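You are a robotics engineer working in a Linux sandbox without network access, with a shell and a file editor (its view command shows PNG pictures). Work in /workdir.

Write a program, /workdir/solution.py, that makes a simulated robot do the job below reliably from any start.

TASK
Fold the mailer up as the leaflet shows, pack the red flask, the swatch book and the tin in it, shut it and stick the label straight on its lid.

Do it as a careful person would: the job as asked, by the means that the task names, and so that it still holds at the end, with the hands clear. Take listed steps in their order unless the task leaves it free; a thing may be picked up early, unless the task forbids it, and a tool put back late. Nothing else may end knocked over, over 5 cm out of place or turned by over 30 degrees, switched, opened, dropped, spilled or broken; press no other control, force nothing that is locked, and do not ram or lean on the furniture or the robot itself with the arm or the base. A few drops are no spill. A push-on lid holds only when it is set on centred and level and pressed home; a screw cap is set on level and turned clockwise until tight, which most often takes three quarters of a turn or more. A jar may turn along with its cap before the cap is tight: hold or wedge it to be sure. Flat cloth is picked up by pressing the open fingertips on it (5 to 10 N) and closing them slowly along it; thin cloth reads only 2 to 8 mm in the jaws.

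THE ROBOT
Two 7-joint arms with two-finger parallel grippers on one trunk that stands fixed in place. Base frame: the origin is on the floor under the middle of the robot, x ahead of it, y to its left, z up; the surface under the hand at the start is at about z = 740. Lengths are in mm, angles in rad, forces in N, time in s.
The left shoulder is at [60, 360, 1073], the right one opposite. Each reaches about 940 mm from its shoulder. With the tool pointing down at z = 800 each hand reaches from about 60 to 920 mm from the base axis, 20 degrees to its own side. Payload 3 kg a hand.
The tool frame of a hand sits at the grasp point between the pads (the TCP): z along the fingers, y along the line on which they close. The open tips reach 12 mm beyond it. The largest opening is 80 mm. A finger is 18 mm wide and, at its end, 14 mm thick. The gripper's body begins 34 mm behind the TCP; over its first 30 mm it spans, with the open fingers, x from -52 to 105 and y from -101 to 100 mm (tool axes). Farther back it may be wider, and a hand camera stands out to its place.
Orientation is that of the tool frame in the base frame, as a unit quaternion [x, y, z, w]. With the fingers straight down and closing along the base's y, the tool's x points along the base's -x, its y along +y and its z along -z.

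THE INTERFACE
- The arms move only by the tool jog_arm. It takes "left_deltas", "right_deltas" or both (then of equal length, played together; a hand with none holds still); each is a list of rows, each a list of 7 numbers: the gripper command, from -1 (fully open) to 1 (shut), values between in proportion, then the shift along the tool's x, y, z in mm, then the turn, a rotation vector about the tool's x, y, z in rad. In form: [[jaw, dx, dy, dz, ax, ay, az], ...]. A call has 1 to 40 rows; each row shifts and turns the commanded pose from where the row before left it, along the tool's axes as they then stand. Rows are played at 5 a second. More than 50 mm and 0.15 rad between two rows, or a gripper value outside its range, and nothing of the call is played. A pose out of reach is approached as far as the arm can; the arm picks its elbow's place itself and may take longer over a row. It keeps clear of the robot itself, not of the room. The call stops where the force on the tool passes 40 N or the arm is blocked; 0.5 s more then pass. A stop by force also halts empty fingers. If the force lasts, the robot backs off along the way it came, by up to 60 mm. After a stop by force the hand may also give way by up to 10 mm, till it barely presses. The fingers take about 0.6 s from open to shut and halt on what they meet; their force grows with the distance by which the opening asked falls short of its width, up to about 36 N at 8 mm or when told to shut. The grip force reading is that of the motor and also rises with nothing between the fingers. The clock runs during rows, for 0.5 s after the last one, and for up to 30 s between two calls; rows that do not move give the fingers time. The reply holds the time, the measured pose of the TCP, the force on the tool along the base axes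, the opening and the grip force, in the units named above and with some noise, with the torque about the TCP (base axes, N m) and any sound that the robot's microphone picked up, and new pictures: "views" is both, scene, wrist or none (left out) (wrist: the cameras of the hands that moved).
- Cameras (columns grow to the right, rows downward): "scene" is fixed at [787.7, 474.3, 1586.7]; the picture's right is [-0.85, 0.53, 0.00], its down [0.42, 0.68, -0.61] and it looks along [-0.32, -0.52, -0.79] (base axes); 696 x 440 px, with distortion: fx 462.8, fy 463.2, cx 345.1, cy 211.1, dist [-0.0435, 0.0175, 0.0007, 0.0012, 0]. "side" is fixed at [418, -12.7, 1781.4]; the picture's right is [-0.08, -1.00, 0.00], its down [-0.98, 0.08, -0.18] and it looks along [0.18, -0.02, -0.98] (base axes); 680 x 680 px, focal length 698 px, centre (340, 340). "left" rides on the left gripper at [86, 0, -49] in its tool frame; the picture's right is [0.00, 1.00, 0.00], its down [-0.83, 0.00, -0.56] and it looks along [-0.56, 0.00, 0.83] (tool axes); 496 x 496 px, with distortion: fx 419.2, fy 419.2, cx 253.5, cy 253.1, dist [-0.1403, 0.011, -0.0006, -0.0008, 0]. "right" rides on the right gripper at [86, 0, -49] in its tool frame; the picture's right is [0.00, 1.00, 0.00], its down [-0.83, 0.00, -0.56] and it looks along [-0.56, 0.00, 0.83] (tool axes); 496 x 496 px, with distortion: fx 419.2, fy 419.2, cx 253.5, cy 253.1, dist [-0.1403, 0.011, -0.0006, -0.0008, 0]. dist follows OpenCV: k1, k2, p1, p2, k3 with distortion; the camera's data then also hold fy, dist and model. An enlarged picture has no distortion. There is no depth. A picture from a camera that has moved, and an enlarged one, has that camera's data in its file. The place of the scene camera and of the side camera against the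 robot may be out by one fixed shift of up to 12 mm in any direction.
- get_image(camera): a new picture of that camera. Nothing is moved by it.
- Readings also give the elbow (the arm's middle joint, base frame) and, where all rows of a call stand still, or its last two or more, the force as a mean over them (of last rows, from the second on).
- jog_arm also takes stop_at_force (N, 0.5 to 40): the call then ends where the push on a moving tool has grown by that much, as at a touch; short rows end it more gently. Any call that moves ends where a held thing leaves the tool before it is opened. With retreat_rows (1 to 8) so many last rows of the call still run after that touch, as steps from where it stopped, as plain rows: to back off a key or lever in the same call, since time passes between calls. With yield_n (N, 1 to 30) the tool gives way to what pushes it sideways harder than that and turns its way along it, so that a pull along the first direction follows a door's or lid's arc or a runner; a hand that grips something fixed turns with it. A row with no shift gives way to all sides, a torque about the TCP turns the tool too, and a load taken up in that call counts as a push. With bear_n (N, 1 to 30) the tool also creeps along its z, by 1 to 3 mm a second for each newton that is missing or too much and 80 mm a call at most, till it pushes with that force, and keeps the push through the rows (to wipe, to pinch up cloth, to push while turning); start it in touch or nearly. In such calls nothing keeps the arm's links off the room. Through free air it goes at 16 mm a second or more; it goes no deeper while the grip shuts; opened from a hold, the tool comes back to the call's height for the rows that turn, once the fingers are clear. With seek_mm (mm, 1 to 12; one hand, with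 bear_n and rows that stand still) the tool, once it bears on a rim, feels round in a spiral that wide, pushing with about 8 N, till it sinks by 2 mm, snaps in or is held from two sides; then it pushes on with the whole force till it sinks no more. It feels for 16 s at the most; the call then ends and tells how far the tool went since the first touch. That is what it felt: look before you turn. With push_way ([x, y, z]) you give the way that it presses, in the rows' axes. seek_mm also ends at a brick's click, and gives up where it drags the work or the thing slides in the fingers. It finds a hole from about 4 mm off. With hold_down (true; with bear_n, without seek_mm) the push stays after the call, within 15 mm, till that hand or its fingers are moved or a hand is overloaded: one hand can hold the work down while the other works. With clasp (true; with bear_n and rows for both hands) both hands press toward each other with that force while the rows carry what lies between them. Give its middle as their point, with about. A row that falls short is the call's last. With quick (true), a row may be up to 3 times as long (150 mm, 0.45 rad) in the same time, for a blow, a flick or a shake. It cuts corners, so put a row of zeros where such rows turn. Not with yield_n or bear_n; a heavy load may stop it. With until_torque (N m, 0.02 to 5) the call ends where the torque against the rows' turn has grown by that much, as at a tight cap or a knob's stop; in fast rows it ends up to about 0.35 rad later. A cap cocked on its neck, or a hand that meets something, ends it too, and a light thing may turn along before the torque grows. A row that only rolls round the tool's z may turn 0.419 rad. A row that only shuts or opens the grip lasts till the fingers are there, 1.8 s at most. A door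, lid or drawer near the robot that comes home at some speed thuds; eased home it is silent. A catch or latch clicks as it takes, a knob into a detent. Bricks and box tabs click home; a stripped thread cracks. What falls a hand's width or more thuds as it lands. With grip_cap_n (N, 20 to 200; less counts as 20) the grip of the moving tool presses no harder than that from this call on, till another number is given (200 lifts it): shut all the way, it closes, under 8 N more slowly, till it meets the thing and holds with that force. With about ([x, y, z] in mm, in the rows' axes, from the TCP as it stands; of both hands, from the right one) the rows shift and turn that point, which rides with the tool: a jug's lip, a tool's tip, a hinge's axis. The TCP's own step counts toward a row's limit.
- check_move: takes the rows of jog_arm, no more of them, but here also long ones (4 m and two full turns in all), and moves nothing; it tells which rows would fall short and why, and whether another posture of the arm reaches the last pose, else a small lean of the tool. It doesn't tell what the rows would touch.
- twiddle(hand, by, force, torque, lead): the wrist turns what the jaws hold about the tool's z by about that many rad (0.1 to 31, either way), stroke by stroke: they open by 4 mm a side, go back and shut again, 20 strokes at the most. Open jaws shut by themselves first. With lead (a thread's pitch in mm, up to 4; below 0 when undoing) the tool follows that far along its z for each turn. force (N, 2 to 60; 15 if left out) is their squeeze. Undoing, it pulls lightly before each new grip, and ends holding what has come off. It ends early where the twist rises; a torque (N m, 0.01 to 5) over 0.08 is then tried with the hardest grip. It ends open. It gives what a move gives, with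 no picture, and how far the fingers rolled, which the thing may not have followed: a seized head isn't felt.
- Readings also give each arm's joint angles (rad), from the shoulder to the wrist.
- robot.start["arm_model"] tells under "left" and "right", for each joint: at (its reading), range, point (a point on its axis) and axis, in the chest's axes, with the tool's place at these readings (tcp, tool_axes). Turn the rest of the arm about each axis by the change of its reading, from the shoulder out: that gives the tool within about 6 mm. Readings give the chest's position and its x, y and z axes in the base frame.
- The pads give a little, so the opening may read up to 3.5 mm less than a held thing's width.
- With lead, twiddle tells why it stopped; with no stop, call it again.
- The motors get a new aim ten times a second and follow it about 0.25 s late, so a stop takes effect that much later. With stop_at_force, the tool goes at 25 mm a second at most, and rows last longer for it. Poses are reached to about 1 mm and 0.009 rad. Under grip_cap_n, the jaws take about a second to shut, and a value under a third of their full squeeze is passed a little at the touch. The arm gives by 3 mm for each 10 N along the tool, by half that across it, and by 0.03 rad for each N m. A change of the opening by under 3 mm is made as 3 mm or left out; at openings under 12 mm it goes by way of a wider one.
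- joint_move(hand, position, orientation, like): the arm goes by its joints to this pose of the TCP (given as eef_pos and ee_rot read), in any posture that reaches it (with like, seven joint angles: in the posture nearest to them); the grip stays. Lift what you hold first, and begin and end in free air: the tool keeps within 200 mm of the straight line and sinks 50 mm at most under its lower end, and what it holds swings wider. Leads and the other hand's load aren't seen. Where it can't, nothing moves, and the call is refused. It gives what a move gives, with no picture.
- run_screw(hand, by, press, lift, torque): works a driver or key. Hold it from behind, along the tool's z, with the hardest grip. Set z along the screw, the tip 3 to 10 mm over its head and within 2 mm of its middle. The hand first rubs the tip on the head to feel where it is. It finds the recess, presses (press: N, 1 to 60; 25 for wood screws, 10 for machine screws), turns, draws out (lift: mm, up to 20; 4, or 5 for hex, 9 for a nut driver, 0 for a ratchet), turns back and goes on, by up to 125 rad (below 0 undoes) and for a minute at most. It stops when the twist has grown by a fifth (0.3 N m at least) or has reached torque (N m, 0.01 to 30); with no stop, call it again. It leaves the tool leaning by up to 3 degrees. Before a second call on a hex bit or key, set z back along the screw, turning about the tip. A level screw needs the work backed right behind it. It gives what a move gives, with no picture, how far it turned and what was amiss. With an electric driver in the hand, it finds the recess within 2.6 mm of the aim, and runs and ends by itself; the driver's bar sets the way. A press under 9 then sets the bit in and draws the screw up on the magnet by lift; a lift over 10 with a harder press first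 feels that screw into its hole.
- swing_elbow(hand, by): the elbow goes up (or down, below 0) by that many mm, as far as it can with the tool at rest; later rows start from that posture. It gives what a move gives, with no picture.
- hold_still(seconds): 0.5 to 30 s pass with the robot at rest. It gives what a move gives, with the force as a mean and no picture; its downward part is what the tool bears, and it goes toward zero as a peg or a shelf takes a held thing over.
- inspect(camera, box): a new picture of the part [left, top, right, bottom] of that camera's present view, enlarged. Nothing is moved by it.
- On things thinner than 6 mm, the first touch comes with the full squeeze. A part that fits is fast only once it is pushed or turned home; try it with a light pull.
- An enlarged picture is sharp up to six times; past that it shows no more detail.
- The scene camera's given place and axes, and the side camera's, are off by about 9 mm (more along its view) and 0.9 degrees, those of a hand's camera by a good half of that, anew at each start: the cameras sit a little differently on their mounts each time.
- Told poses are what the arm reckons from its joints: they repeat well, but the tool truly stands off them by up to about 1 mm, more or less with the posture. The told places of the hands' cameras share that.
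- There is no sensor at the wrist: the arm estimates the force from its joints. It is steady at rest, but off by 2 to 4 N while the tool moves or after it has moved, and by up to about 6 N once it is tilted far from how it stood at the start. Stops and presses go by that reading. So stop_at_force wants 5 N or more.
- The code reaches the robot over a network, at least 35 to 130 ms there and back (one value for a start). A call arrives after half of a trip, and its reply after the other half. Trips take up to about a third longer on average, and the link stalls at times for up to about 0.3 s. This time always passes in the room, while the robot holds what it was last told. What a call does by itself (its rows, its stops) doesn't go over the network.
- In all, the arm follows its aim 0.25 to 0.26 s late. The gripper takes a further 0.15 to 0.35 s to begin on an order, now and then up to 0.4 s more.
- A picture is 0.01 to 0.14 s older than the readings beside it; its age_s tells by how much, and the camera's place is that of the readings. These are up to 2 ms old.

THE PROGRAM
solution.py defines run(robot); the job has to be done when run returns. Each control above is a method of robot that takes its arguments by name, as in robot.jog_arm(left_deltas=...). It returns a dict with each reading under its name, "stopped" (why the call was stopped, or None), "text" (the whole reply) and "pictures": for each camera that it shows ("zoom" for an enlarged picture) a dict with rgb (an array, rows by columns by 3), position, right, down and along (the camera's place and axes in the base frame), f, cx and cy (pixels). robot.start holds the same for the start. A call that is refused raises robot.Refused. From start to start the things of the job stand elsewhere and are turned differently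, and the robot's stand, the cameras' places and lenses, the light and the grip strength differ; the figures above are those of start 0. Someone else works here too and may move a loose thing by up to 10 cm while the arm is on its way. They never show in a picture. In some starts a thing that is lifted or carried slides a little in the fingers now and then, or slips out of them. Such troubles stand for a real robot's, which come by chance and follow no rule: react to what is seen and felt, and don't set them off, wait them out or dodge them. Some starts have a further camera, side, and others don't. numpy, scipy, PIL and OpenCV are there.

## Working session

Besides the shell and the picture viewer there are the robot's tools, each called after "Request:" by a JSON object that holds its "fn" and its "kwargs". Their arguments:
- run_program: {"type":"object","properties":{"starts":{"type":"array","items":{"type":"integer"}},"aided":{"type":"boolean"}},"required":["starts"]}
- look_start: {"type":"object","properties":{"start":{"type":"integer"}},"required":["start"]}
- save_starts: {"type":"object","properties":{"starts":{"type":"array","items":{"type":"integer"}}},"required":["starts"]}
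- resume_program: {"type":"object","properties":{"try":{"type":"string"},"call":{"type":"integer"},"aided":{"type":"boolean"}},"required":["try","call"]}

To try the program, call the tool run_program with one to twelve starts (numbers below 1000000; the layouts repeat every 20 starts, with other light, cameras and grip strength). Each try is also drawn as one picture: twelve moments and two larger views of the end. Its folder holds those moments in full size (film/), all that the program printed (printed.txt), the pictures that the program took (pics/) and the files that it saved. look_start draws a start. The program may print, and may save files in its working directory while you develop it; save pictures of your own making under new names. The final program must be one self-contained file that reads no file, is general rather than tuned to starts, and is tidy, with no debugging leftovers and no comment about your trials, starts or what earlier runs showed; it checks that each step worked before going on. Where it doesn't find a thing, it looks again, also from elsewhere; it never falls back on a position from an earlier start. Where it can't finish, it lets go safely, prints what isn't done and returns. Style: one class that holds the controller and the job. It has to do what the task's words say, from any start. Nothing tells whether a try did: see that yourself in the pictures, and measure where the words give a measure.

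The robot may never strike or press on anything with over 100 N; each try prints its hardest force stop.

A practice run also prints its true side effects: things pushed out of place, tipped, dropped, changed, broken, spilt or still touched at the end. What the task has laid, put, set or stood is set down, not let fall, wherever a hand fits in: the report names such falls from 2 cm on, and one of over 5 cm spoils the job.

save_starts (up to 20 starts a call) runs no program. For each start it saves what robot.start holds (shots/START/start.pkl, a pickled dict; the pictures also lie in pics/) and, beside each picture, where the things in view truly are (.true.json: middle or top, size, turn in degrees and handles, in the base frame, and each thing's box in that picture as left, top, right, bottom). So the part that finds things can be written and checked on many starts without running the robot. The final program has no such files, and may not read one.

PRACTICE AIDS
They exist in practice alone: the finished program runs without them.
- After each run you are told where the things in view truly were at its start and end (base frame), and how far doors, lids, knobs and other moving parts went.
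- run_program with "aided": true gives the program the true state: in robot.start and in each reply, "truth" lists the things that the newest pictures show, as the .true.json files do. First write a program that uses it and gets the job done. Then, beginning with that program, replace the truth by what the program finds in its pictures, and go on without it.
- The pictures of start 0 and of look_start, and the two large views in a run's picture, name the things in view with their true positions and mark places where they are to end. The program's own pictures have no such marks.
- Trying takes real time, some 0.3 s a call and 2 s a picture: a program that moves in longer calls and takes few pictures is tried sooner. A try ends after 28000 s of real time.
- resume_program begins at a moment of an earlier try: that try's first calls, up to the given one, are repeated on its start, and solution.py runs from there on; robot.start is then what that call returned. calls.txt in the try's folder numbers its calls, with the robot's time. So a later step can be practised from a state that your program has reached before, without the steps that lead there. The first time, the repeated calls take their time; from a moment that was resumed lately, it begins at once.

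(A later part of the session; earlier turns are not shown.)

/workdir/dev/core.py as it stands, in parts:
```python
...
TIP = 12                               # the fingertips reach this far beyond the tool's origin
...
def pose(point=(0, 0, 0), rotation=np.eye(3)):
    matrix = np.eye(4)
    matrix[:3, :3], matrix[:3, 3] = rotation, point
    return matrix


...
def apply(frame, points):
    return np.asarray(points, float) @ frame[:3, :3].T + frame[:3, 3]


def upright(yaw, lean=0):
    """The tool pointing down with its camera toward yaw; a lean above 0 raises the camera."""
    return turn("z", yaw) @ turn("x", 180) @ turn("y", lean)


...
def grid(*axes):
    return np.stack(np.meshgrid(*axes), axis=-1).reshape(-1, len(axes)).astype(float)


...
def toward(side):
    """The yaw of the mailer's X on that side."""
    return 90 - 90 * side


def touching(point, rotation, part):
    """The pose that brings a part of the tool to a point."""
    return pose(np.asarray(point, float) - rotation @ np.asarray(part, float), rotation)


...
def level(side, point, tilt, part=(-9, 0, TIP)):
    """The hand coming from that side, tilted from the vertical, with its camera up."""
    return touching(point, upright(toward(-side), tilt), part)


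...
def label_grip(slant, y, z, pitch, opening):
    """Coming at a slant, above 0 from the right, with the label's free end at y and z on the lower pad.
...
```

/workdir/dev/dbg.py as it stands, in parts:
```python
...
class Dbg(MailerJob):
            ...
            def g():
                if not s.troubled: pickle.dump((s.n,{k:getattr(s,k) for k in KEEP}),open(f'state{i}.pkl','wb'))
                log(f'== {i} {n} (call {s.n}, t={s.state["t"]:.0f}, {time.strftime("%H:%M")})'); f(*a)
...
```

```bash
cd /workdir; cat src/60_see.py src/65_things.py src/35_things.py
```

```text
    # ------------------------------------------------------------------ seeing the mailer

    def snap(self, hand):
        """A picture from a hand, undistorted and balanced so that the table is grey."""
        shot = self.call("get_image", camera=hand)["pictures"][hand]
        focal = shot["f"]
        lens = np.array([[focal, 0, shot["cx"]], [0, shot.get("fy", focal), shot["cy"]], [0, 0, 1]])
        plain = np.array([[focal, 0, CANVAS / 2], [0, focal, CANVAS / 2], [0, 0, 1]])
        maps = cv2.initUndistortRectifyMap(lens, np.array(shot.get("dist", np.zeros(5)), float), None,
                                           plain, (CANVAS, CANVAS), cv2.CV_32FC1)
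        raw = shot["rgb"].astype(np.float32)
        if hand not in self.tint:
            light = raw[raw[..., 1] >= np.median(raw[..., 1])] + 1
            self.tint[hand] = np.median(light / light[:, 1:2], axis=0)
        raw /= self.tint[hand] * np.percentile(raw[..., 1], 80)
        rgb = cv2.remap(raw, *maps, cv2.INTER_LINEAR, borderMode=cv2.BORDER_REPLICATE)
        red, green, blue = cv2.split(rgb)
        axes = np.column_stack([shot[k] for k in ("right", "down", "along")])
        view = {"hand": hand, "rgb": rgb, "focal": focal, "told": pose(shot["position"], spin(rotvec(axes))),
                "card": (red - blue) / (red + blue + 0.1) / CARD_HUE}
        hidden = 1 - cv2.remap(np.ones(raw.shape[:2], np.uint8), *maps, cv2.INTER_NEAREST)
        self.hide_robot(view, hidden)
        view["hidden"] = cv2.dilate(hidden, np.ones((7, 7), np.uint8))
        view["card"][cv2.blur(red - 1.9 * green, (3, 3)) > 0.05] = 0
        return view

    def camera(self, view, mount=None):
        mount = self.mount[view["hand"]] if mount is None else mount
        return view["told"] @ pose(mount[:3], spin(np.radians(mount[3:]))), view["focal"]

    def hide_robot(self, view, mask):
        """Marks the parts of a picture that show the fingers or the other arm."""
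        camera, other = self.camera(view), OTHER[view["hand"]]
        for hand in HANDS:
            gap = self.state[hand + "_opening"] / 2
            for sign in (-1, 1):
                finger = [(x, sign * (gap + y), z) for x in (-12, 12)
                          for y, z in ((-2, 14), (17, 14), (-2, -40), (30, -40))]
                corners = apply(self.measured(hand), finger)
                if np.all((corners - camera[0][:3, 3]) @ camera[0][:3, 2] > 15):
                    fill_hull(mask, project(camera, corners))
        middles, radii = self.balls(other, self.posture(other))[0], self.arms[other]["radii"]
        depths = (middles - camera[0][:3, 3]) @ camera[0][:3, 2]
        for pixel, depth, radius in zip(project(camera, middles), depths, radii):
            if depth > radius:
                cv2.circle(mask, tuple(int(v) for v in pixel), int(1.15 * camera[1] * radius / depth), 1, -1)

    def overlap(self, views, place, angles):
        """How well the mailer, so placed and folded, covers what is card and nothing else."""
        total = 0.0
        for view in views:
            if "votes" not in view:
                votes = (np.clip(view["card"], 0.25, 0.75) - 0.5) * 4 * (1 - view["hidden"])
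                view["votes"] = cv2.resize(votes, None, fx=0.5, fy=0.5, interpolation=cv2.INTER_AREA)
            total += float((view["votes"] * silhouette(self.camera(view), place, angles, 0.5)).sum())
        return total

    def match_edges(self, view, camera, place, angles, reach):
        """Points on the mailer's outline, their normals, and how far out along them the card ends."""
        pixels = project(camera, placed(EDGES, place, angles))
        way = project(camera, placed(EDGES, place, angles, 1)) - pixels
        normals = way[:, ::-1] * (1, -1) / (np.linalg.norm(way, axis=1, keepdims=True) + 1e-9)
        probes = pixels[:, None] + normals[:, None] * vec(-3.5, -2, -0.7, 0.7, 2, 3.5)[:, None]
        inside = pick_pixels(silhouette(camera, place, angles, 3), 3 * probes + 1, how=cv2.INTER_NEAREST)
        flip = (inside == (0, 0, 0, 1, 1, 1)).all(axis=1)
        normals[flip] *= -1
        usable = flip | (inside == (1, 1, 1, 0, 0, 0)).all(axis=1)
        usable &= (np.linalg.norm(way, axis=1) > 0.3) & (pick_pixels(view["hidden"], probes, 1).max(axis=1) == 0)
        index = np.flatnonzero(usable)
        if not len(index):
            return index, normals[index], pixels[index], np.zeros(0)
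        steps = np.arange(-reach - 2, reach + 2.1, 0.5)
        lines = pixels[index, None] + normals[index, None] * steps[:, None]
        card = pick_pixels(view["card"], lines) - 0.5
        ends = (card[:, 4:-5] > 0) & (card[:, 5:-4] <= 0) & (card[:, :-9] > 0.15) & (card[:, 9:] < -0.1)
        ends &= pick_pixels(view["hidden"], lines, 1)[:, 9:] == 0
        found = steps[4:-5] + 0.5 * card[:, 4:-5] / np.maximum(card[:, 4:-5] - card[:, 5:-4], 1e-6)
        found = np.where(ends, found, 999)
        return index, normals[index], pixels[index], found[np.arange(len(index)), np.abs(found).argmin(axis=1)]

    def fit(self, views, slack, reaches=(12, 8, 5, 3, 3), calibrate=False):
        """Fits the mailer's outline to the pictures; returns the share of it that was found.

        slack tells how far each crease may be off.  To calibrate fits the cameras' mounts too.
        """
        def unpack(x):
            return x[:3], dict(zip(CREASES, x[3:-12])), dict(zip(HANDS, x[-12:].reshape(2, 6)))

        def residuals(x):
            place, angles, mounts = unpack(x)
            return np.concatenate([
                ((project(self.camera(v, mounts[v["hand"]]), placed(EDGES[index], place, angles))
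                  - pixels) * normals).sum(axis=1) - found
                for v, (index, normals, pixels, found) in zip(views, matches)])

        prior = np.r_[self.place, list(self.angles.values()), self.mount["left"], self.mount["right"]]
        spread = np.r_[20, 20, 8, [slack.get(c, 0) for c in CREASES], calibrate * np.tile([4, 4, 4, .4, .4, .4], 2)]
        free, x = np.flatnonzero(spread), prior.copy()
        for reach in reaches:
            place, angles, mounts = unpack(x)
            matches = [self.match_edges(v, self.camera(v, mounts[v["hand"]]), place, angles, reach) for v in views]
            error = residuals(x)
            slopes = np.column_stack([(residuals(x + 0.05 * np.eye(len(x))[k]) - error) / 0.05 for k in free])
            step = np.zeros(len(free))
            for _ in range(5):
                weights = (np.abs(error) < 99) / (1 + ((error + slopes @ step) / (0.25 * reach)) ** 2) / 3
                step = -np.linalg.solve((slopes.T * weights) @ slopes + np.diag(spread[free] ** -2.0),
                                        (slopes.T * weights) @ error + (x - prior)[free] / spread[free] ** 2)
            x[free] += step
        self.place, self.angles, self.mount = unpack(x)
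        return np.sum(np.abs(error + slopes @ step) < 1.5) / max(len(error), 60)

    def find_blank(self, views):
        """Searches the whole table for the flat blank; returns how much of it was seen."""
        step, middle, half = 6, on_table(500, 0, 0), (600, 780)
        votes = sum(seen_from_above((np.clip(v["card"], 0.25, 0.75) - 0.5) * 4 * (1 - v["hidden"]),
                                    self.camera(v), middle, *half, step) for v in views).clip(-1, 1)
        best = (-1, None)
        for yaw in range(0, 360, 6):
            shape = np.zeros((101, 101), np.uint8)
            corners = placed(CORNERS, (0, 0, yaw), dict.fromkeys(CREASES, 0))[:, 1::-1] / step + 50
            for panel in range(len(PANELS)):
                fill_hull(shape, corners[CORNERS[:, 0] == panel])
            pattern = 1.5 * shape - 0.5 * cv2.dilate(shape, np.ones((7, 7), np.uint8))
            scores = cv2.matchTemplate(votes.astype(np.float32), pattern.astype(np.float32), cv2.TM_CCORR)
            _, score, _, (column, row) = cv2.minMaxLoc(scores / np.abs(pattern).sum())
            if score > best[0]:
                best = (score, vec(500 - half[0] + (row + 50) * step, (column + 50) * step - half[1], wrap(yaw)))
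        self.place = best[1]
        return best[0]

    def search(self, views, scan):
        """The place, and the angles of the creases to scan, with which the mailer covers the card best."""
        place, angles = self.place.copy(), dict(self.angles)
        best = self.overlap(views, place, angles)
        for size in (32, 16, 8, 4, 2):
            moves = [(sign * size * move, {}) for move in np.diag([1, 1, 0.4]) for sign in (-1, 1)]
            moves += [(0, {crease: angle}) for crease, choices in scan.items() for angle in choices]
            for _ in range(6):
                before = best
                for shift, change in moves:
                    score = self.overlap(views, place + shift, {**angles, **change})
                    if score > best + 6:
                        best, place, angles = score, place + shift, {**angles, **change}
                if best == before:
                    break
        return place, angles

    def outlooks(self, hand, target, slant, distance, turns):
        """Yields a picture from each of these directions that the hand can take up."""
        for offset in turns:
            goal = viewpoint(target, 180 + SIDE[hand] * offset, slant, distance)
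            if self.plan(hand, [goal])[0] < 100 and goal[0, 3] > LOOK_LIMIT:
                self.travel(hand, goal)
                yield self.snap(hand)

    def look(self, *hands, scan=None):
        """Finds anew where the mailer lies and how it is folded; scan lists angles to try for creases."""
        scan, views = scan or {}, []
        points = placed(CORNERS, self.place, self.angles)
        target = (points.min(axis=0) + points.max(axis=0)) / 2 * (1, 1, 0.7) + (0, 0, 0.3 * TABLE)
        sources = itertools.cycle([self.outlooks(h, target, 30, 440, (65, 125, 95, 30)) for h in hands])
        for _ in range(4 * len(hands)):
            views += itertools.islice(next(sources), 1)
            if len(views) < 2:
                continue
            before = self.place, self.angles
            self.place, self.angles = self.search(views[-2:], scan)
            slack = {c: 12 if c in scan else 1.5 + 0.03 * abs(a) for c, a in self.angles.items()}
            if self.fit(views[-2:], slack, (8, 5, 3, 3)) > 0.5:
                return
            self.place, self.angles = before
        raise RuntimeError("the mailer isn't seen as expected")

    def approach(self, hand, path, opening=None, then=()):
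        """Like go, and makes sure that the mailer is still there."""
        self.go(hand, path, opening, then)
        views, before = [self.snap(hand)], self.place
        place, _ = self.search(views, {})
        gain = self.overlap(views, place, self.angles) - self.overlap(views, before, self.angles)
        if gain > 1500 and np.linalg.norm((place - before) * (1, 1, 2)) > 10:
            self.look(hand)
            if np.linalg.norm((self.place - before) * (1, 1, 2)) > 15:
                raise RuntimeError("the mailer was moved")
            self.go(hand, path, opening, then)

    # ------------------------------------------------------------------ seeing the other things

    def spot(self, name, view, around, half, lift=0):
        """Looks for a thing within half of a point; returns its likeness and its x, y and yaw."""
        colour, height, _ = LOOKS[name]
        image = colour(view["rgb"])
        plain = float(np.median(image))
        image[view["hidden"] > 0] = plain
        place, yaws = vec(*around[:2], 0), np.arange(0, 180 if name == "swatch book" else 360, 8)
        for reach, step in ((half, 3), ((5, 5), 0.5)):
            patch = seen_from_above(cv2.GaussianBlur(image, (0, 0), step / 3), self.camera(view),
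                                    raised(on_table(*place[:2], 0), height + lift),
                                    *(np.add(reach, 68) // step * step), step, plain)
            likeness, offset, yaw = best_match(name, patch, [0] if name == "tin" else yaws, step)
            place, yaws = vec(*(place[:2] + offset), yaw), yaw + np.arange(-5, 5.1, 0.5)
        return likeness, place

    def find_things(self, views, names):
        """Searches the whole table for these things; returns the names of those it didn't find."""
        missed = []
        for name in names:
            likeness, place = max((self.spot(name, v, (520, -200 * SIDE[v["hand"]]), (360, 450)) for v in views),
                                  key=lambda match: match[0])
            if likeness > LIKE:
                self.things[name] = place
            else:
                missed.append(name)
        return missed

    def map_table(self, views):
        """Finds the table's front edge, and the room around all that is neither table nor of the job."""
        free = self.cells(self.place, BLANK, 14)
        for view in views:
            red, green, blue = cv2.split(cv2.GaussianBlur(view["rgb"], (0, 0), 1.5))
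            slope = np.hypot(*np.gradient(np.log(green + 0.1)))
            plain = (slope < 0.016) & (np.abs(red - blue) < 0.15 * green) & (green > 0.4) & (view["hidden"] == 0)
            labels, _ = ndimage.label(ndimage.binary_opening(plain, iterations=2))
            sizes = np.bincount(labels.ravel()) * (np.arange(labels.max() + 1) > 0)
            table = ndimage.binary_dilation((sizes > 0.2 * sizes.max())[labels], iterations=3)
            free |= seen_from_above(table.astype(np.uint8), self.camera(view), MAP_FRAME, *MAP_HALF, CELL) > 0
        self.edge = MAP[np.argmax(free.mean(axis=1) > 0.45), 0, 0]
        for name, place in self.things.items():
            free |= self.cells(place, [footprint(name)], 50 if name == "label" else 25)
        free |= (MAP[..., 0] < self.edge + 15)
        labels, _ = ndimage.label(~free)
        free |= (np.bincount(labels.ravel()) < 40)[labels]
        self.room = ndimage.distance_transform_edt(free) * CELL

    @staticmethod
    def cells(place, zone, margin):
        """The cells of the map that lie in a zone of rectangles, or within margin of it."""
        x, y, _ = np.moveaxis(apply(np.linalg.inv(on_table(*place)), MAP), 2, 0)
        return np.any([(x > x0 - margin) & (x < x1 + margin) & (y > y0 - margin) & (y < y1 + margin)
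                       for x0, x1, y0, y1, _ in zone], axis=0)

    def overview(self, shift=0):
        """A picture from each hand, from high over its half of the table."""
        for hand in (self.last_hand, OTHER[self.last_hand]):
            self.travel(hand, viewpoint((490 + shift, -260 * SIDE[hand], TABLE), 180, 15, 620))
        return [self.snap(hand) for hand in HANDS]

    def locate(self, names, views=None):
        """Finds these things on the table, from elsewhere too where it has to."""
        for shift in (0, 150, 70):
            names = self.find_things(views or self.overview(shift), names)
            views = None
            if not names:
                return
        raise RuntimeError("not found: " + ", ".join(names))

    def survey(self):
        """Finds the blank, uses it to calibrate the hands' cameras, and maps the table."""
        views = self.overview()
        if self.find_blank(views) < 0.6 and self.find_blank(views := self.overview(120)) < 0.6:
            raise RuntimeError("the mailer isn't found")
        middle, close = apply(on_table(*self.place), (0, 70, 0)), []
        self.park("right")
        for hand in HANDS:
            close += itertools.islice(self.outlooks(hand, middle, 15, 440, (100, -35, 60, 0)), 2)
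            self.park(hand)
        self.mount = {hand: np.zeros(6) for hand in HANDS}
        self.fit(views + close, {}, (16, 12, 8, 5, 3, 3), calibrate=True)
        if min(self.fit([view], {}, (3,)) for view in close) < 0.5 or self.fit(close, {}, (3, 3)) < 0.65:
            raise RuntimeError("the pictures of the mailer don't agree")
        self.locate(LOOKS, views)
        self.map_table(views + close)


def warmth(rgb):
    red, _, blue = cv2.split(rgb)
    return np.clip((red - blue) / (red + blue + 0.1) / 0.3 - 0.9, 0, 1)


def blueness(rgb):
    red, _, blue = cv2.split(rgb)
    return np.clip((blue - red - 0.05) / 0.2, 0, 1)


def whiteness(rgb):
    return np.log(np.clip(rgb[..., 1], 0.65, None))


LIKE = 0.65                            # the least likeness at which a thing counts as found
ITEMS = {"red flask": (22, 46), "swatch book": (16, 44), "tin": (24, 24)}    # half width and length
GRASP_HEIGHT = {"red flask": 18, "swatch book": 17, "tin": 19}
PLACE_IN_BOX = {"red flask": (-31, 26.5), "swatch book": (37, 26.5), "tin": (3, 34)}    # X and height of the tool

# How a thing looks from above: its colour, the height of its outline, and patches of that colour
# (half width, from and to along its length, level), the first of them being its surroundings.
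LOOKS = {
    "red flask": (warmth, 13, [(31, -55, 55, 0), (22, -46, 27, 1), (8, 27, 46, 1), (10, -36, 20, 0.6)]),
    "swatch book": (whiteness, 16, [(25, -53, 53, 0), (16, -44, 44, 1), (5, -37, 37, 0.2)]),
    "tin": (blueness, 17, [(33, -33, 33, 0), (24, -24, 24, 1), (12, -12, 12, 0.4)]),
    "label": (whiteness, 75, [(42, -50, 54, 0), (42, -7, 54, -0.6), (28, -38, 38, 1), (21, -32, -5, 0.2), (21, -5, 30, 0.5)]),
}


def best_match(name, image, yaws, step):
    """Likeness, offset from the image's middle and yaw of the best match of a thing's look."""
    count, best = int(68 / step), (-1, None, None)
    u, v = np.mgrid[-count:count + 1, -count:count + 1].astype(np.float32) * step
    for yaw in yaws:
        x, y = cos(yaw) * u + sin(yaw) * v, cos(yaw) * v - sin(yaw) * u
        x, y = (np.hypot(x, y), 0 * y) if name == "tin" else (np.abs(x), y)
        pattern, mask = np.zeros_like(u), np.zeros_like(u)
        for half, start, end, level in LOOKS[name][2]:
            share = np.clip(np.minimum(half - x, np.minimum(y - start, end - y)) / step + 0.5, 0, 1)
            pattern, mask = pattern + share * (level - pattern), np.maximum(mask, share)
        mask /= mask.sum()
        pattern -= (pattern * mask).sum()
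        spread = cv2.filter2D(image ** 2, -1, mask) - cv2.filter2D(image, -1, mask) ** 2
        likeness = cv2.filter2D(image, -1, pattern * mask) / np.sqrt((spread + 0.005) * (pattern ** 2 * mask).sum())
        likeness = likeness[count:-count, count:-count]
        at = np.unravel_index(likeness.argmax(), likeness.shape)
        if likeness[at] > best[0]:
            best = (likeness[at], (np.array(at) - (np.array(likeness.shape) - 1) / 2) * step, yaw)
    return best
```

```bash
cd /workdir; cat runs/107_start21/log.txt | cut -c1-260; dev/T 107 21 120 135 ba,li,err; dev/T 107 21 160 172 ba,li,err
```

```text
== 0 finding the things (call 0, t=0, 01:51)
== 1 the front wall (call 15, t=25, 01:52)
[19] t=37 look q=0.87  |  err [-0.5  0.6 -0.2]
  front ('left', -28) [-1.  -0.  -0.2] [ 0.2 -0.  -1. ]
  edge [2.4 1.1]
[64] t=127 look q=0.92  | fr=80 err [ 0.1  1.4 -0.3]
== 2 the back wall (call 64, t=127, 01:54)
  back ('left', array([380., -40., -26.])) 1
  spot[69] red flask 0.76 [383.5 248.  276. ] [2.5 1. ]
  aside red flask [380.  246.5 276.5] [462. 345.  90.]
  bring [402. -75. -49.] -> [380. -40. -26.] left
[95] t=191 look q=0.92  | fr=80 err [0.3 0.7 0.2]
  edge [0.1 1.3]
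  !![129] stopped in row 12 (right hand): the arm was blocked (hand on something outside); the commanded pose is now the measured one
[129] t=253 TROUBLE stopped in row 12 (right hand): the arm was blocked (hand on something outside); l:[ 1 50 51] F[ 1 -1 -3] o0 r:[  0 -37  18] F[ 0 -2  4] o80 | li=8 ba=98 fr=70 err [  0.6 -15.9  -0.8]
== 2 the back wall (call 137, t=269, 01:58)
[141] t=274 look q=0.82  | li=10 ba=53 fr=70 err [ 1.3  1.1 -0.3]
  back ('left', array([440.,  92., -37.])) 2
  bring [ 345. -108.  -27.] -> [440.  92. -37.] left
[158] t=310 look q=0.92  | li=9 ba=48 fr=80 err [0.7 0.2 0. ]
  !![171] stopped in row 4 (left hand): the force on the tool passed its limit at 40 N (the readings are from after the stop); the commanded pose is now the measured one
[171] t=332 TROUBLE stopped in row 4 (left hand): the force on the tool passed its limit at 40 N (th l:[  0 221  27] F[ 0 -2 -2] o9 r:[  0 -35  18] F[-2  0  2] o80 | li=9 ba=48 fr=70 err [0.1 1.  0. ]
[180] t=348 END | li=9 ba=48 fr=70 err [0.1 1.  0. ]
{'red flask': ([465.0, 345.0, 749.0], 91.0, 0), 'swatch book': ([419.0, 427.0, 748.0], -93.0, 0), 'tin': ([582.0, 222.0, 749.0], 32.0, 0), 'label': ([436.0, -345.0, 815.0], -89.0, 0)}
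[120] feel:872 l:[0 283 14] F[0 1 -2] o0 r:[0 -36 17] F[2 0 26] o80 err [0.7 -0.2 0.2] g 229
[121] feel:872 l:[0 283 14] F[2 3 -2] o0 r:[0 -36 17] F[2 0 26] o80 err [0.7 -0.2 0.2] g 228
[122] feel:872 l:[0 283 14] F[1 5 -3] o0 r:[0 -36 17] F[2 0 26] o80 err [0.7 -0.2 0.2] g 230
[123] fold_back:1588 l:[0 235 136] F[0 3 -3] o0 r:[0 -36 17] F[2 -1 26] o80 li=34 ba=10 err [0.7 -0.2 0.2] g 216
[124] fold_back:1589 l:[1 295 55] F[0 -1 -2] o0 r:[0 -36 17] F[2 -1 26] o80 li=12 err [0.7 -0.2 0.2] g 251
[125] fold_back:1591 l:[-1 21 188] F[0 -1 -2] o0 r:[0 -36 17] F[2 0 26] o80 li=37 ba=78 err [0.7 -0.2 0.2] g 98
[126] fold_back:1593 l:[0 251 120] F[0 -2 -1] o0 r:[0 -36 17] F[2 -2 26] o80 li=17 ba=34 err [0.7 -0.2 0.2] g 300
[127] fold_back:1594 l:[0 252 37] F[0 -3 -4] o0 r:[0 -36 17] F[2 -2 27] o80 li=17 ba=34 err [0.7 -0.2 0.2] g 296
[128] fold_back:1595 l:[0 81 55] F[0 1 -3] o0 r:[0 -36 17] F[2 0 26] o80 li=22 ba=79 err [0.7 -0.2 0.2] g 131
[129] fold_back:1596 l:[1 50 51] F[1 -1 -3] o0 r:[0 -37 18] F[0 -2 4] o80 li=8 ba=98 err [0.6 -15.9 -0.8] g 101
[130] l:[1 50 51] F[1 -1 -3] o0 r:[0 -37 18] F[0 -2 4] o80 li=8 ba=97 err [0.6 -15.9 -0.8] get gap 101
[131] withdraw:896 l:[1 63 77] F[1 -3 -1] o0 r:[0 -37 18] F[0 -1 3] o80 li=11 ba=86 err [0.6 -15.9 -0.8] g 117
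[132] withdraw:894 l:[1 63 77] F[0 -2 0] o0 r:[0 -37 18] F[0 0 3] o80 li=11 ba=86 err [0.6 -15.9 -0.8] g 117
[133] withdraw:896 l:[1 63 77] F[0 -3 0] o0 r:[1 -48 44] F[-1 0 1] o80 li=12 ba=66 err [1.2 -62.4 0.2] g 123
[134] rise:836 r:[0 -48 44] F[-1 1 1] o80 li=10 ba=53 err [2. -75.4 -0.8] g 169
[135] park:881 r:[0 -48 44] F[-1 1 2] o80 li=10 ba=53 err [2. -75.4 -0.8] joi gap 399
travel left strain 3 off 0.2 0.003 [-0.4 -0.3 0.1 2.5 0. 0.9 -0.3]
[160] park:881 li=9 ba=48 err [0.7 0.2 0. ] joi gap 531
travel left strain 1 off 0.7 0.006 [-0.2 -0.3 -0.1 2.5 -0. 0.9 -0.3]
[161] approach:1081 li=9 ba=48 err [0.7 0.2 0. ] joi gap 295
[162] approach:1081 r:[0 -25 99] F[-2 1 2] o80 li=9 ba=48 err [0.7 0.2 0. ] g 291
travel right strain 7 off 0.7 0.005 [0.8 0.4 0.1 2.4 -0. -0.1 -0.1]
[163] approach:1082 r:[0 -25 99] F[-2 1 2] o80 li=9 ba=48 err [0.7 0.2 0. ] get gap 291
[164] fold_back:1580 r:[0 -15 30] F[-2 1 1] o80 li=9 ba=48 err [0.7 0.2 0. ] g 286
[165] approach:1081 r:[1 -15 30] F[-2 0 1] o80 li=9 ba=48 err [0.7 0.2 0. ] joi gap 286
[166] approach:1081 l:[1 295 72] F[0 -3 -2] o0 r:[0 -15 30] F[-1 1 1] o80 li=9 ba=48 err [0.7 0.2 0. ] g 204
travel left strain 8 off 1.0 0.002 [0. 0.5 0. 2.2 -0. 0.5 -0.6]
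[167] approach:1082 l:[1 295 72] F[0 -3 -2] o0 r:[0 -15 30] F[-1 1 1] o80 li=9 ba=48 err [0.7 0.2 0. ] get gap 204
[168] fold_back:1582 l:[0 295 72] F[0 -2 -2] o0 r:[0 -36 23] F[-1 1 1] o80 li=9 ba=48 err [0.7 0.2 0. ] g 225
[169] fold_back:1583 l:[0 295 72] F[0 -2 -2] o0 r:[0 -35 17] F[-4 -4 19] o80 li=9 ba=48 err [0.1 1. 0. ] g 228
[170] fold_back:1594 l:[1 252 38] F[0 -2 -2] o0 r:[0 -35 17] F[-4 -4 19] o80 li=9 ba=48 err [0.1 1. 0. ] g 284
[171] fold_back:1595 l:[0 221 27] F[0 -2 -2] o9 r:[0 -35 18] F[-2 0 2] o80 li=9 ba=48 err [0.1 1. 0. ] g 253
[172] l:[0 221 27] F[0 -2 -2] o9 r:[0 -35 18] F[-2 0 2] o80 li=9 ba=48 err [0.1 1. 0. ] get gap 253
```

```bash
cd /workdir; grep -H "blocked" runs/*/log.txt | grep '!!' | cut -c1-170 | tail -30; grep -n "" runs/107_start21/calls.txt | sed -n 126,132p | cut -c1-400; for r in runs/10[0-7]_start*; do grep -H "  back (" $r/log.txt; done | cut -c1-120 | tail -50
```

```text
runs/081_start18/log.txt:  !! call 1 stopped in row 34 (left hand): the arm was blocked (hand on something outside); the commanded pose is now the measured one
runs/107_start21/log.txt:  !![129] stopped in row 12 (right hand): the arm was blocked (hand on something outside); the commanded pose is now the measured one
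126:126 244.9 s jog_arm
127:127 246.1 s jog_arm
128:128 249.7 s jog_arm
129:129 252.6 s jog_arm
130:130 252.7 s get_image
131:131 254.4 s jog_arm
132:132 256.1 s jog_arm
runs/101_start12/log.txt:  back ('left', array([440.,  56., -26.])) 2
runs/101_start16/log.txt:  back ('left', array([452.,  20., -15.])) 2
runs/101_start17/log.txt:  back ('left', array([380., -16., -15.])) 2
runs/101_start17/log.txt:  back ('left', array([380., -16., -15.])) 1
runs/101_start18/log.txt:  back ('right', array([ 488.,   -4., -143.])) 2
runs/101_start3/log.txt:  back ('left', array([416.,  -4., -59.])) 2
runs/101_start3/log.txt:  back ('left', array([416.,  -4., -59.])) 1
runs/101_start4/log.txt:  back ('left', array([440., -76., -37.])) 1
runs/101_start6/log.txt:  back ('left', array([392.,   8., -48.])) 2
runs/101_start8/log.txt:  back ('left', array([ 392., -100.,  -15.])) 2
runs/101_start9/log.txt:  back ('left', array([476.,  68., -48.])) 2
runs/101_start9/log.txt:  back ('left', array([477.5,  69. , -47.6])) 2
runs/107_start21/log.txt:  back ('left', array([380., -40., -26.])) 1
runs/107_start21/log.txt:  back ('left', array([440.,  92., -37.])) 2
runs/107_start23/log.txt:  back ('left', array([452., -64., -48.])) 5
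runs/107_start24/log.txt:  back ('left', array([440., -76., -37.])) 1
runs/107_start25/log.txt:  back ('left', array([404., -64., -26.])) 1
runs/107_start26/log.txt:  back ('left', array([380.,  -4., -48.])) 2
runs/107_start28/log.txt:  back ('left', array([ 392., -100.,  -15.])) 2
runs/107_start29/log.txt:  back ('left', array([476.,  68., -48.])) 3
runs/107_start31/log.txt:  back ('left', array([524., -76., -48.])) 1
runs/107_start32/log.txt:  back ('left', array([440.,  56., -26.])) 3
runs/107_start33/log.txt:  back ('right', array([ 584.,   92., -154.])) 3
runs/107_start34/log.txt:  back ('left', array([428., -28., -26.])) 4
runs/107_start36/log.txt:  back ('left', array([452.,  20., -15.])) 2
```

```bash
cd /workdir; cat tmp/x7.py | head -60; cat dev/ed.py; cat tmp/k.py; dev/T 107 24 560 620 li,tu | cut -c1-150 | tail -42
```

```text
import sys; sys.path.insert(0,'/workdir/tmp')
from dry import *
def lg(side,slant,y,z,pitch,o=30):
    t,o=label_grip(slant,y,z,pitch,o)
    if side<0: t=np.diag([-1,1,1,1.])@t@np.diag([1,-1,1,1.])
    return t,o
for st in map(int,sys.argv[1:]):
    j=Dry(st); j.park('left','right'); place=j.things['label']; frame=on_table(*place) @ pose((0, -38, 75))
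    print(st,place)
    for hand in HANDS[::-1]:
      out=[]
      for slant in (35,50,65,80):
        s=SIDE[hand]
        at=lambda y,z,o=30: lg(s,slant,y,z,40,o)
        watching = touching((0, 38, 0), at(0, 0)[0][:3, :3], (-55, -65*s, 145))
        path = [(watching, 30), at(-30, 90), at(-25, -3), at(4, 13), at(25,90)]
        far=pose((s*130,0,0))@watching
        r=[j.plan(hand,path,(),frame)[0], j.plan(hand,[far]+path,(),frame)[0]]
        w=apply(frame@path[2][0],(0,0,-250))
        out.append(f'{slant}:{r[0]:.0f}/{r[1]:.0f} w{w[:2]}')
      print('  ',hand,'  '.join(out))
import glob,re,os
def P(f): return glob.glob(f'/workdir/src/{f}*')[0] if '/' not in f else f
def sub(f,a,b,n=1):
    f=P(f); s=open(f).read()
    if s.count(a)==0 or (n==1 and s.count(a)!=1): print('FAIL sub',f,s.count(a),repr(a[:70])); return
    open(f,'w').write(s.replace(a,b))
def cut(f,a,b,new):
    f=P(f); s=open(f).read()
    try: i=s.index(a); j=s.index(b,i) if b else len(s)
    except ValueError: print('FAIL cut',f,repr(a[:50]),repr((b or '')[:50])); return
    open(f,'w').write(s[:i]+new+s[j:])
import atexit; atexit.register(lambda: os.system('/workdir/dev/mk; cd /workdir/dev; python -c "import core"'))
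import sys,pickle; sys.path.insert(0,'/workdir/dev')
from core import *
np.set_printoptions(precision=1,suppress=True,linewidth=200)
def calls(run,st):
    f=open(f'/workdir/runs/{run}_start{st}/calls.pkl','rb')
    while True:
        try: yield pickle.load(f)
        except EOFError: return
if __name__=='__main__':
  for st in (24,32,33):
    p=None
    for c in calls(107,st):
        t=c['true'].get('right top',0)
        if p is not None and c['n']>260 and abs(t-p)>3 and t>85: print(st,c['n'],c['fn'],p,t,c['true']['back'],c['true']['front'])
        p=t
  for st in (24,33,29,25):
    print('#',st)
    for c in calls(107,st):
        if c['fn'] in('lay_label',) and c['control']=='jog_arm':
            F=np.linalg.inv(on_table(*c['known']['mailer']['centre'][:2],c['known']['mailer']['yaw'])); l=c['known']['label']
            print(c['n'],list(c['args'])[0][:1],apply(F,l['centre']),round(wrap(l['yaw']-c['known']['mailer']['yaw'])),l['tilt'],[(F@c['tools'][h])[:3,3] for h in HANDS if c['tools'][h][2,3]<1000],'li',c['true']['lid'])
[560] press_label:1916 l:[16 -3 75] F[0 -2 15] o0 li=92 tu=88 g 451
[561] press_label:1915 l:[15 -26 80] F[-1 1 -3] o0 li=92 tu=88 g 452
[562] press_label:1916 l:[16 -26 74] F[-3 -4 14] o0 li=92 tu=88 g 451
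[563] press_label:1917 l:[-68 -1 204] F[0 0 -3] o0 li=92 tu=88 g 482
[564] press_label:1918 l:[-68 -1 204] F[0 0 -3] o0 li=92 tu=88 get gap 482
[565] l:[-68 -1 204] F[0 0 -3] o0 li=92 tu=88 get gap 482
[566] withdraw:896 l:[-93 0 218] F[-1 0 -3] o0 li=92 tu=88 g 501
[567] rise:836 li=92 tu=88 g 489
[568] park:881 li=92 tu=88 joi gap 520
travel left strain 3 off 0.2 0.005 [-0.4 -0.3 0. 2.5 0. 0.9 -0.3]
```

```bash
cd /workdir; cat > tmp/g1.py <<'EOF'
import sys; sys.path.insert(0,'/workdir/dev')
from core import *
np.set_printoptions(precision=1,suppress=True,linewidth=200)
def blk(x0,x1,y0,y1,z0,z1,s=4): return grid(np.linspace(x0,x1,int((x1-x0)/s)+2),np.linspace(y0,y1,int((y1-y0)/s)+2),np.linspace(z0,z1,int((z1-z0)/s)+2))
def parts(o):
    return dict(f=np.vstack([blk(-9,9,o/2,o/2+14,-10,12),blk(-9,9,-o/2-14,-o/2,-10,12),blk(-10,10,-o/2-26,o/2+26,-36,-15)]),palm=blk(-20,20,-101,101,-60,-34),palm2=blk(-31,31,-101,101,-100,-55),small=blk(-52,-30,-16,16,-82,-47),cam=blk(70,105,-22,22,-85,-45),wrist=blk(-45,45,-45,45,-220,-100,8))
def boxd(P):
    d=np.abs(P-(0,0,29))-(97,60,29); return (np.linalg.norm(d.clip(0),axis=1)+d.max(axis=1).clip(None,0)).min()
def lay(slant,X,y,z,p,o=0): return pose((X,-42,56.3))@label_grip(slant,y,z,p,o)[0]
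def press(slant,X,x,y,z,tilt): 
    side=-np.sign(slant); return level(side,(X+side*x,y,z),tilt)
if __name__=='__main__':
  for slant in (35,50,58,65,-35,-50,-58):
    for X in (22,30,37,-22,0):
        if X<22 and slant>0: continue
        out=[]
        for key in ((12.5,22,60,0),(-2,20,60,16),(-12,20,60,16)):
            T=lay(slant,X,*key); out.append({k:round(boxd(apply(T,v))) for k,v in parts(key[3]).items()})
        m={k:min(o[k] for o in out) for k in out[0]}
        A=np.vstack([apply(lay(slant,X,12.5,22,60,16),v) for v in parts(16).values()]); g=[]
        for tilt in (60,50,45):
            B=np.vstack([apply(press(slant,X,8,20,55,tilt),v) for v in parts(0).values()]); g.append(round(cKDTree(A).query(B)[0].min()))
        print(slant,X,m,'hands',g)
  for tilt in (60,55,50,45): print(tilt,{k:round(boxd(apply(press(50,22,8,20,56,tilt),v)),1) for k,v in parts(0).items()})
EOF
python tmp/g1.py
```

```text
35 22 {'f': -2, 'palm': 19, 'palm2': 30, 'small': 20, 'cam': 81, 'wrist': 62} hands [7, 0, 0]
35 30 {'f': -2, 'palm': 19, 'palm2': 30, 'small': 20, 'cam': 81, 'wrist': 64} hands [7, 0, 0]
35 37 {'f': -2, 'palm': 19, 'palm2': 30, 'small': 22, 'cam': 81, 'wrist': 68} hands [7, 0, 0]
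50 22 {'f': -2, 'palm': 9, 'palm2': 14, 'small': 4, 'cam': 86, 'wrist': 44} hands [7, 2, 0]
50 30 {'f': -2, 'palm': 9, 'palm2': 14, 'small': 4, 'cam': 86, 'wrist': 50} hands [7, 2, 0]
50 37 {'f': -2, 'palm': 9, 'palm2': 14, 'small': 9, 'cam': 86, 'wrist': 55} hands [7, 2, 0]
58 22 {'f': -2, 'palm': 3, 'palm2': 4, 'small': -5, 'cam': 86, 'wrist': 37} hands [6, 4, 1]
58 30 {'f': -2, 'palm': 3, 'palm2': 4, 'small': -2, 'cam': 86, 'wrist': 44} hands [6, 4, 1]
58 37 {'f': -2, 'palm': 3, 'palm2': 5, 'small': 3, 'cam': 86, 'wrist': 50} hands [6, 4, 1]
65 22 {'f': -2, 'palm': -1, 'palm2': -2, 'small': -10, 'cam': 84, 'wrist': 32} hands [5, 3, 2]
65 30 {'f': -2, 'palm': -1, 'palm2': -2, 'small': -6, 'cam': 84, 'wrist': 40} hands [5, 3, 2]
65 37 {'f': -2, 'palm': -1, 'palm2': 1, 'small': -1, 'cam': 84, 'wrist': 46} hands [5, 3, 2]
-35 22 {'f': -2, 'palm': 19, 'palm2': 30, 'small': 20, 'cam': 81, 'wrist': 58} hands [7, 0, 0]
-35 30 {'f': -2, 'palm': 19, 'palm2': 30, 'small': 20, 'cam': 81, 'wrist': 58} hands [7, 0, 0]
-35 37 {'f': -2, 'palm': 19, 'palm2': 30, 'small': 20, 'cam': 81, 'wrist': 58} hands [7, 0, 0]
-35 -22 {'f': -2, 'palm': 19, 'palm2': 30, 'small': 20, 'cam': 81, 'wrist': 62} hands [7, 0, 0]
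-35 0 {'f': -2, 'palm': 19, 'palm2': 30, 'small': 20, 'cam': 81, 'wrist': 58} hands [7, 0, 0]
-50 22 {'f': -2, 'palm': 9, 'palm2': 14, 'small': 4, 'cam': 86, 'wrist': 32} hands [7, 2, 0]
-50 30 {'f': -2, 'palm': 9, 'palm2': 14, 'small': 4, 'cam': 86, 'wrist': 32} hands [7, 2, 0]
-50 37 {'f': -2, 'palm': 9, 'palm2': 14, 'small': 4, 'cam': 86, 'wrist': 32} hands [7, 2, 0]
-50 -22 {'f': -2, 'palm': 9, 'palm2': 14, 'small': 4, 'cam': 86, 'wrist': 44} hands [7, 2, 0]
-50 0 {'f': -2, 'palm': 9, 'palm2': 14, 'small': 4, 'cam': 86, 'wrist': 33} hands [7, 2, 0]
-58 22 {'f': -2, 'palm': 3, 'palm2': 4, 'small': -5, 'cam': 86, 'wrist': 16} hands [6, 4, 1]
-58 30 {'f': -2, 'palm': 3, 'palm2': 4, 'small': -5, 'cam': 86, 'wrist': 16} hands [6, 4, 1]
-58 37 {'f': -2, 'palm': 3, 'palm2': 4, 'small': -5, 'cam': 86, 'wrist': 16} hands [6, 4, 1]
-58 -22 {'f': -2, 'palm': 3, 'palm2': 4, 'small': -5, 'cam': 86, 'wrist': 37} hands [6, 4, 1]
-58 0 {'f': -2, 'palm': 3, 'palm2': 4, 'small': -5, 'cam': 86, 'wrist': 20} hands [6, 4, 1]
60 {'f': np.float64(-2.0), 'palm': np.float64(11.5), 'palm2': np.float64(12.4), 'small': np.float64(-9.7), 'cam': np.float64(94.9), 'wrist': np.float64(23.2)}
55 {'f': np.float64(-2.0), 'palm': np.float64(15.4), 'palm2': np.float64(18.4), 'small': np.float64(-3.4), 'cam': np.float64(95.4), 'wrist': np.float64(32.8)}
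50 {'f': np.float64(-2.0), 'palm': np.float64(19.1), 'palm2': np.float64(24.2), 'small': np.float64(3.0), 'cam': np.float64(95.2), 'wrist': np.float64(42.4)}
45 {'f': np.float64(-2.0), 'palm': np.float64(22.7), 'palm2': np.float64(29.8), 'small': np.float64(9.3), 'cam': np.float64(94.2), 'wrist': np.float64(51.7)}
```

```bash
cd /workdir; cat > tmp/g2.py <<'EOF'
from g1 import *
def pr(slant,X,x,y,z,tilt,yaw):
    side=-np.sign(slant); return touching((X+side*x,y,z),upright(toward(-side)+side*yaw,tilt),(-9,0,TIP))
for slant in (35,50,58):
    A={k:apply(lay(slant,22,12.5,22,60,16),v) for k,v in parts(16).items()}
    for tilt in (45,50):
      for yaw in (-30,0,20,40):
        B={k:apply(pr(slant,22,8,20,55,tilt,yaw),v) for k,v in parts(0).items()}
        d=sorted((round(cKDTree(a).query(b)[0].min()),i,j) for i,a in A.items() for j,b in B.items())[:3]
        print(slant,tilt,yaw,d,pr(slant,22,8,20,55,tilt,yaw)[:3,2].round(2), round(boxd(B['small']),1),round(boxd(B['palm'])))
EOF
cd tmp; python g2.py
```

```text
35 45 -30 [(0, 'f', 'f'), (0, 'palm', 'cam'), (0, 'palm', 'palm')] [ 0.6  0.3 -0.7] 8.3 22
35 45 0 [(0, 'palm', 'cam'), (0, 'palm2', 'cam'), (1, 'cam', 'palm2')] [ 0.7 -0.  -0.7] 8.3 22
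35 45 20 [(0, 'palm', 'cam'), (0, 'palm2', 'cam'), (7, 'f', 'f')] [ 0.7 -0.2 -0.7] 8.3 22
35 45 40 [(0, 'palm2', 'cam'), (1, 'palm', 'cam'), (12, 'f', 'f')] [ 0.5 -0.5 -0.7] 8.3 22
35 50 -30 [(0, 'cam', 'palm2'), (0, 'f', 'palm'), (0, 'palm', 'cam')] [ 0.7  0.4 -0.6] 2.0 18
35 50 0 [(0, 'palm', 'cam'), (0, 'palm2', 'cam'), (3, 'f', 'f')] [ 0.8 -0.  -0.6] 2.0 18
35 50 20 [(0, 'palm', 'cam'), (1, 'palm2', 'cam'), (9, 'f', 'f')] [ 0.7 -0.3 -0.6] 2.0 18
35 50 40 [(0, 'palm', 'cam'), (0, 'palm2', 'cam'), (12, 'f', 'f')] [ 0.6 -0.5 -0.6] 2.0 18
50 45 -30 [(0, 'cam', 'palm2'), (0, 'palm', 'palm'), (1, 'f', 'f')] [ 0.6  0.3 -0.7] 8.3 22
50 45 0 [(0, 'palm', 'cam'), (1, 'f', 'f'), (1, 'palm2', 'cam')] [ 0.7 -0.  -0.7] 8.3 22
50 45 20 [(0, 'palm', 'cam'), (1, 'palm2', 'cam'), (7, 'f', 'f')] [ 0.7 -0.2 -0.7] 8.3 22
50 45 40 [(1, 'palm', 'cam'), (1, 'palm2', 'cam'), (10, 'f', 'f')] [ 0.5 -0.5 -0.7] 8.3 22
50 50 -30 [(1, 'cam', 'palm2'), (1, 'f', 'f'), (1, 'palm', 'palm')] [ 0.7  0.4 -0.6] 2.0 18
50 50 0 [(2, 'palm2', 'cam'), (4, 'f', 'f'), (4, 'palm', 'cam')] [ 0.8 -0.  -0.6] 2.0 18
50 50 20 [(1, 'palm2', 'cam'), (2, 'palm', 'cam'), (7, 'f', 'f')] [ 0.7 -0.3 -0.6] 2.0 18
50 50 40 [(1, 'palm', 'cam'), (1, 'palm2', 'cam'), (10, 'f', 'f')] [ 0.6 -0.5 -0.6] 2.0 18
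58 45 -30 [(0, 'cam', 'palm2'), (1, 'f', 'f'), (1, 'palm2', 'cam')] [ 0.6  0.3 -0.7] 8.3 22
58 45 0 [(1, 'palm2', 'cam'), (2, 'f', 'f'), (3, 'palm', 'cam')] [ 0.7 -0.  -0.7] 8.3 22
58 45 20 [(1, 'palm2', 'cam'), (2, 'palm', 'cam'), (6, 'f', 'f')] [ 0.7 -0.2 -0.7] 8.3 22
58 45 40 [(1, 'palm', 'cam'), (1, 'palm2', 'cam'), (9, 'f', 'f')] [ 0.5 -0.5 -0.7] 8.3 22
58 50 -30 [(0, 'f', 'f'), (1, 'cam', 'palm2'), (4, 'palm', 'palm')] [ 0.7  0.4 -0.6] 2.0 18
58 50 0 [(4, 'f', 'f'), (9, 'palm2', 'cam'), (10, 'palm', 'cam')] [ 0.8 -0.  -0.6] 2.0 18
58 50 20 [(4, 'palm2', 'cam'), (7, 'f', 'f'), (7, 'palm', 'cam')] [ 0.7 -0.3 -0.6] 2.0 18
58 50 40 [(6, 'palm', 'cam'), (6, 'palm2', 'cam'), (9, 'f', 'f')] [ 0.6 -0.5 -0.6] 2.0 18
```

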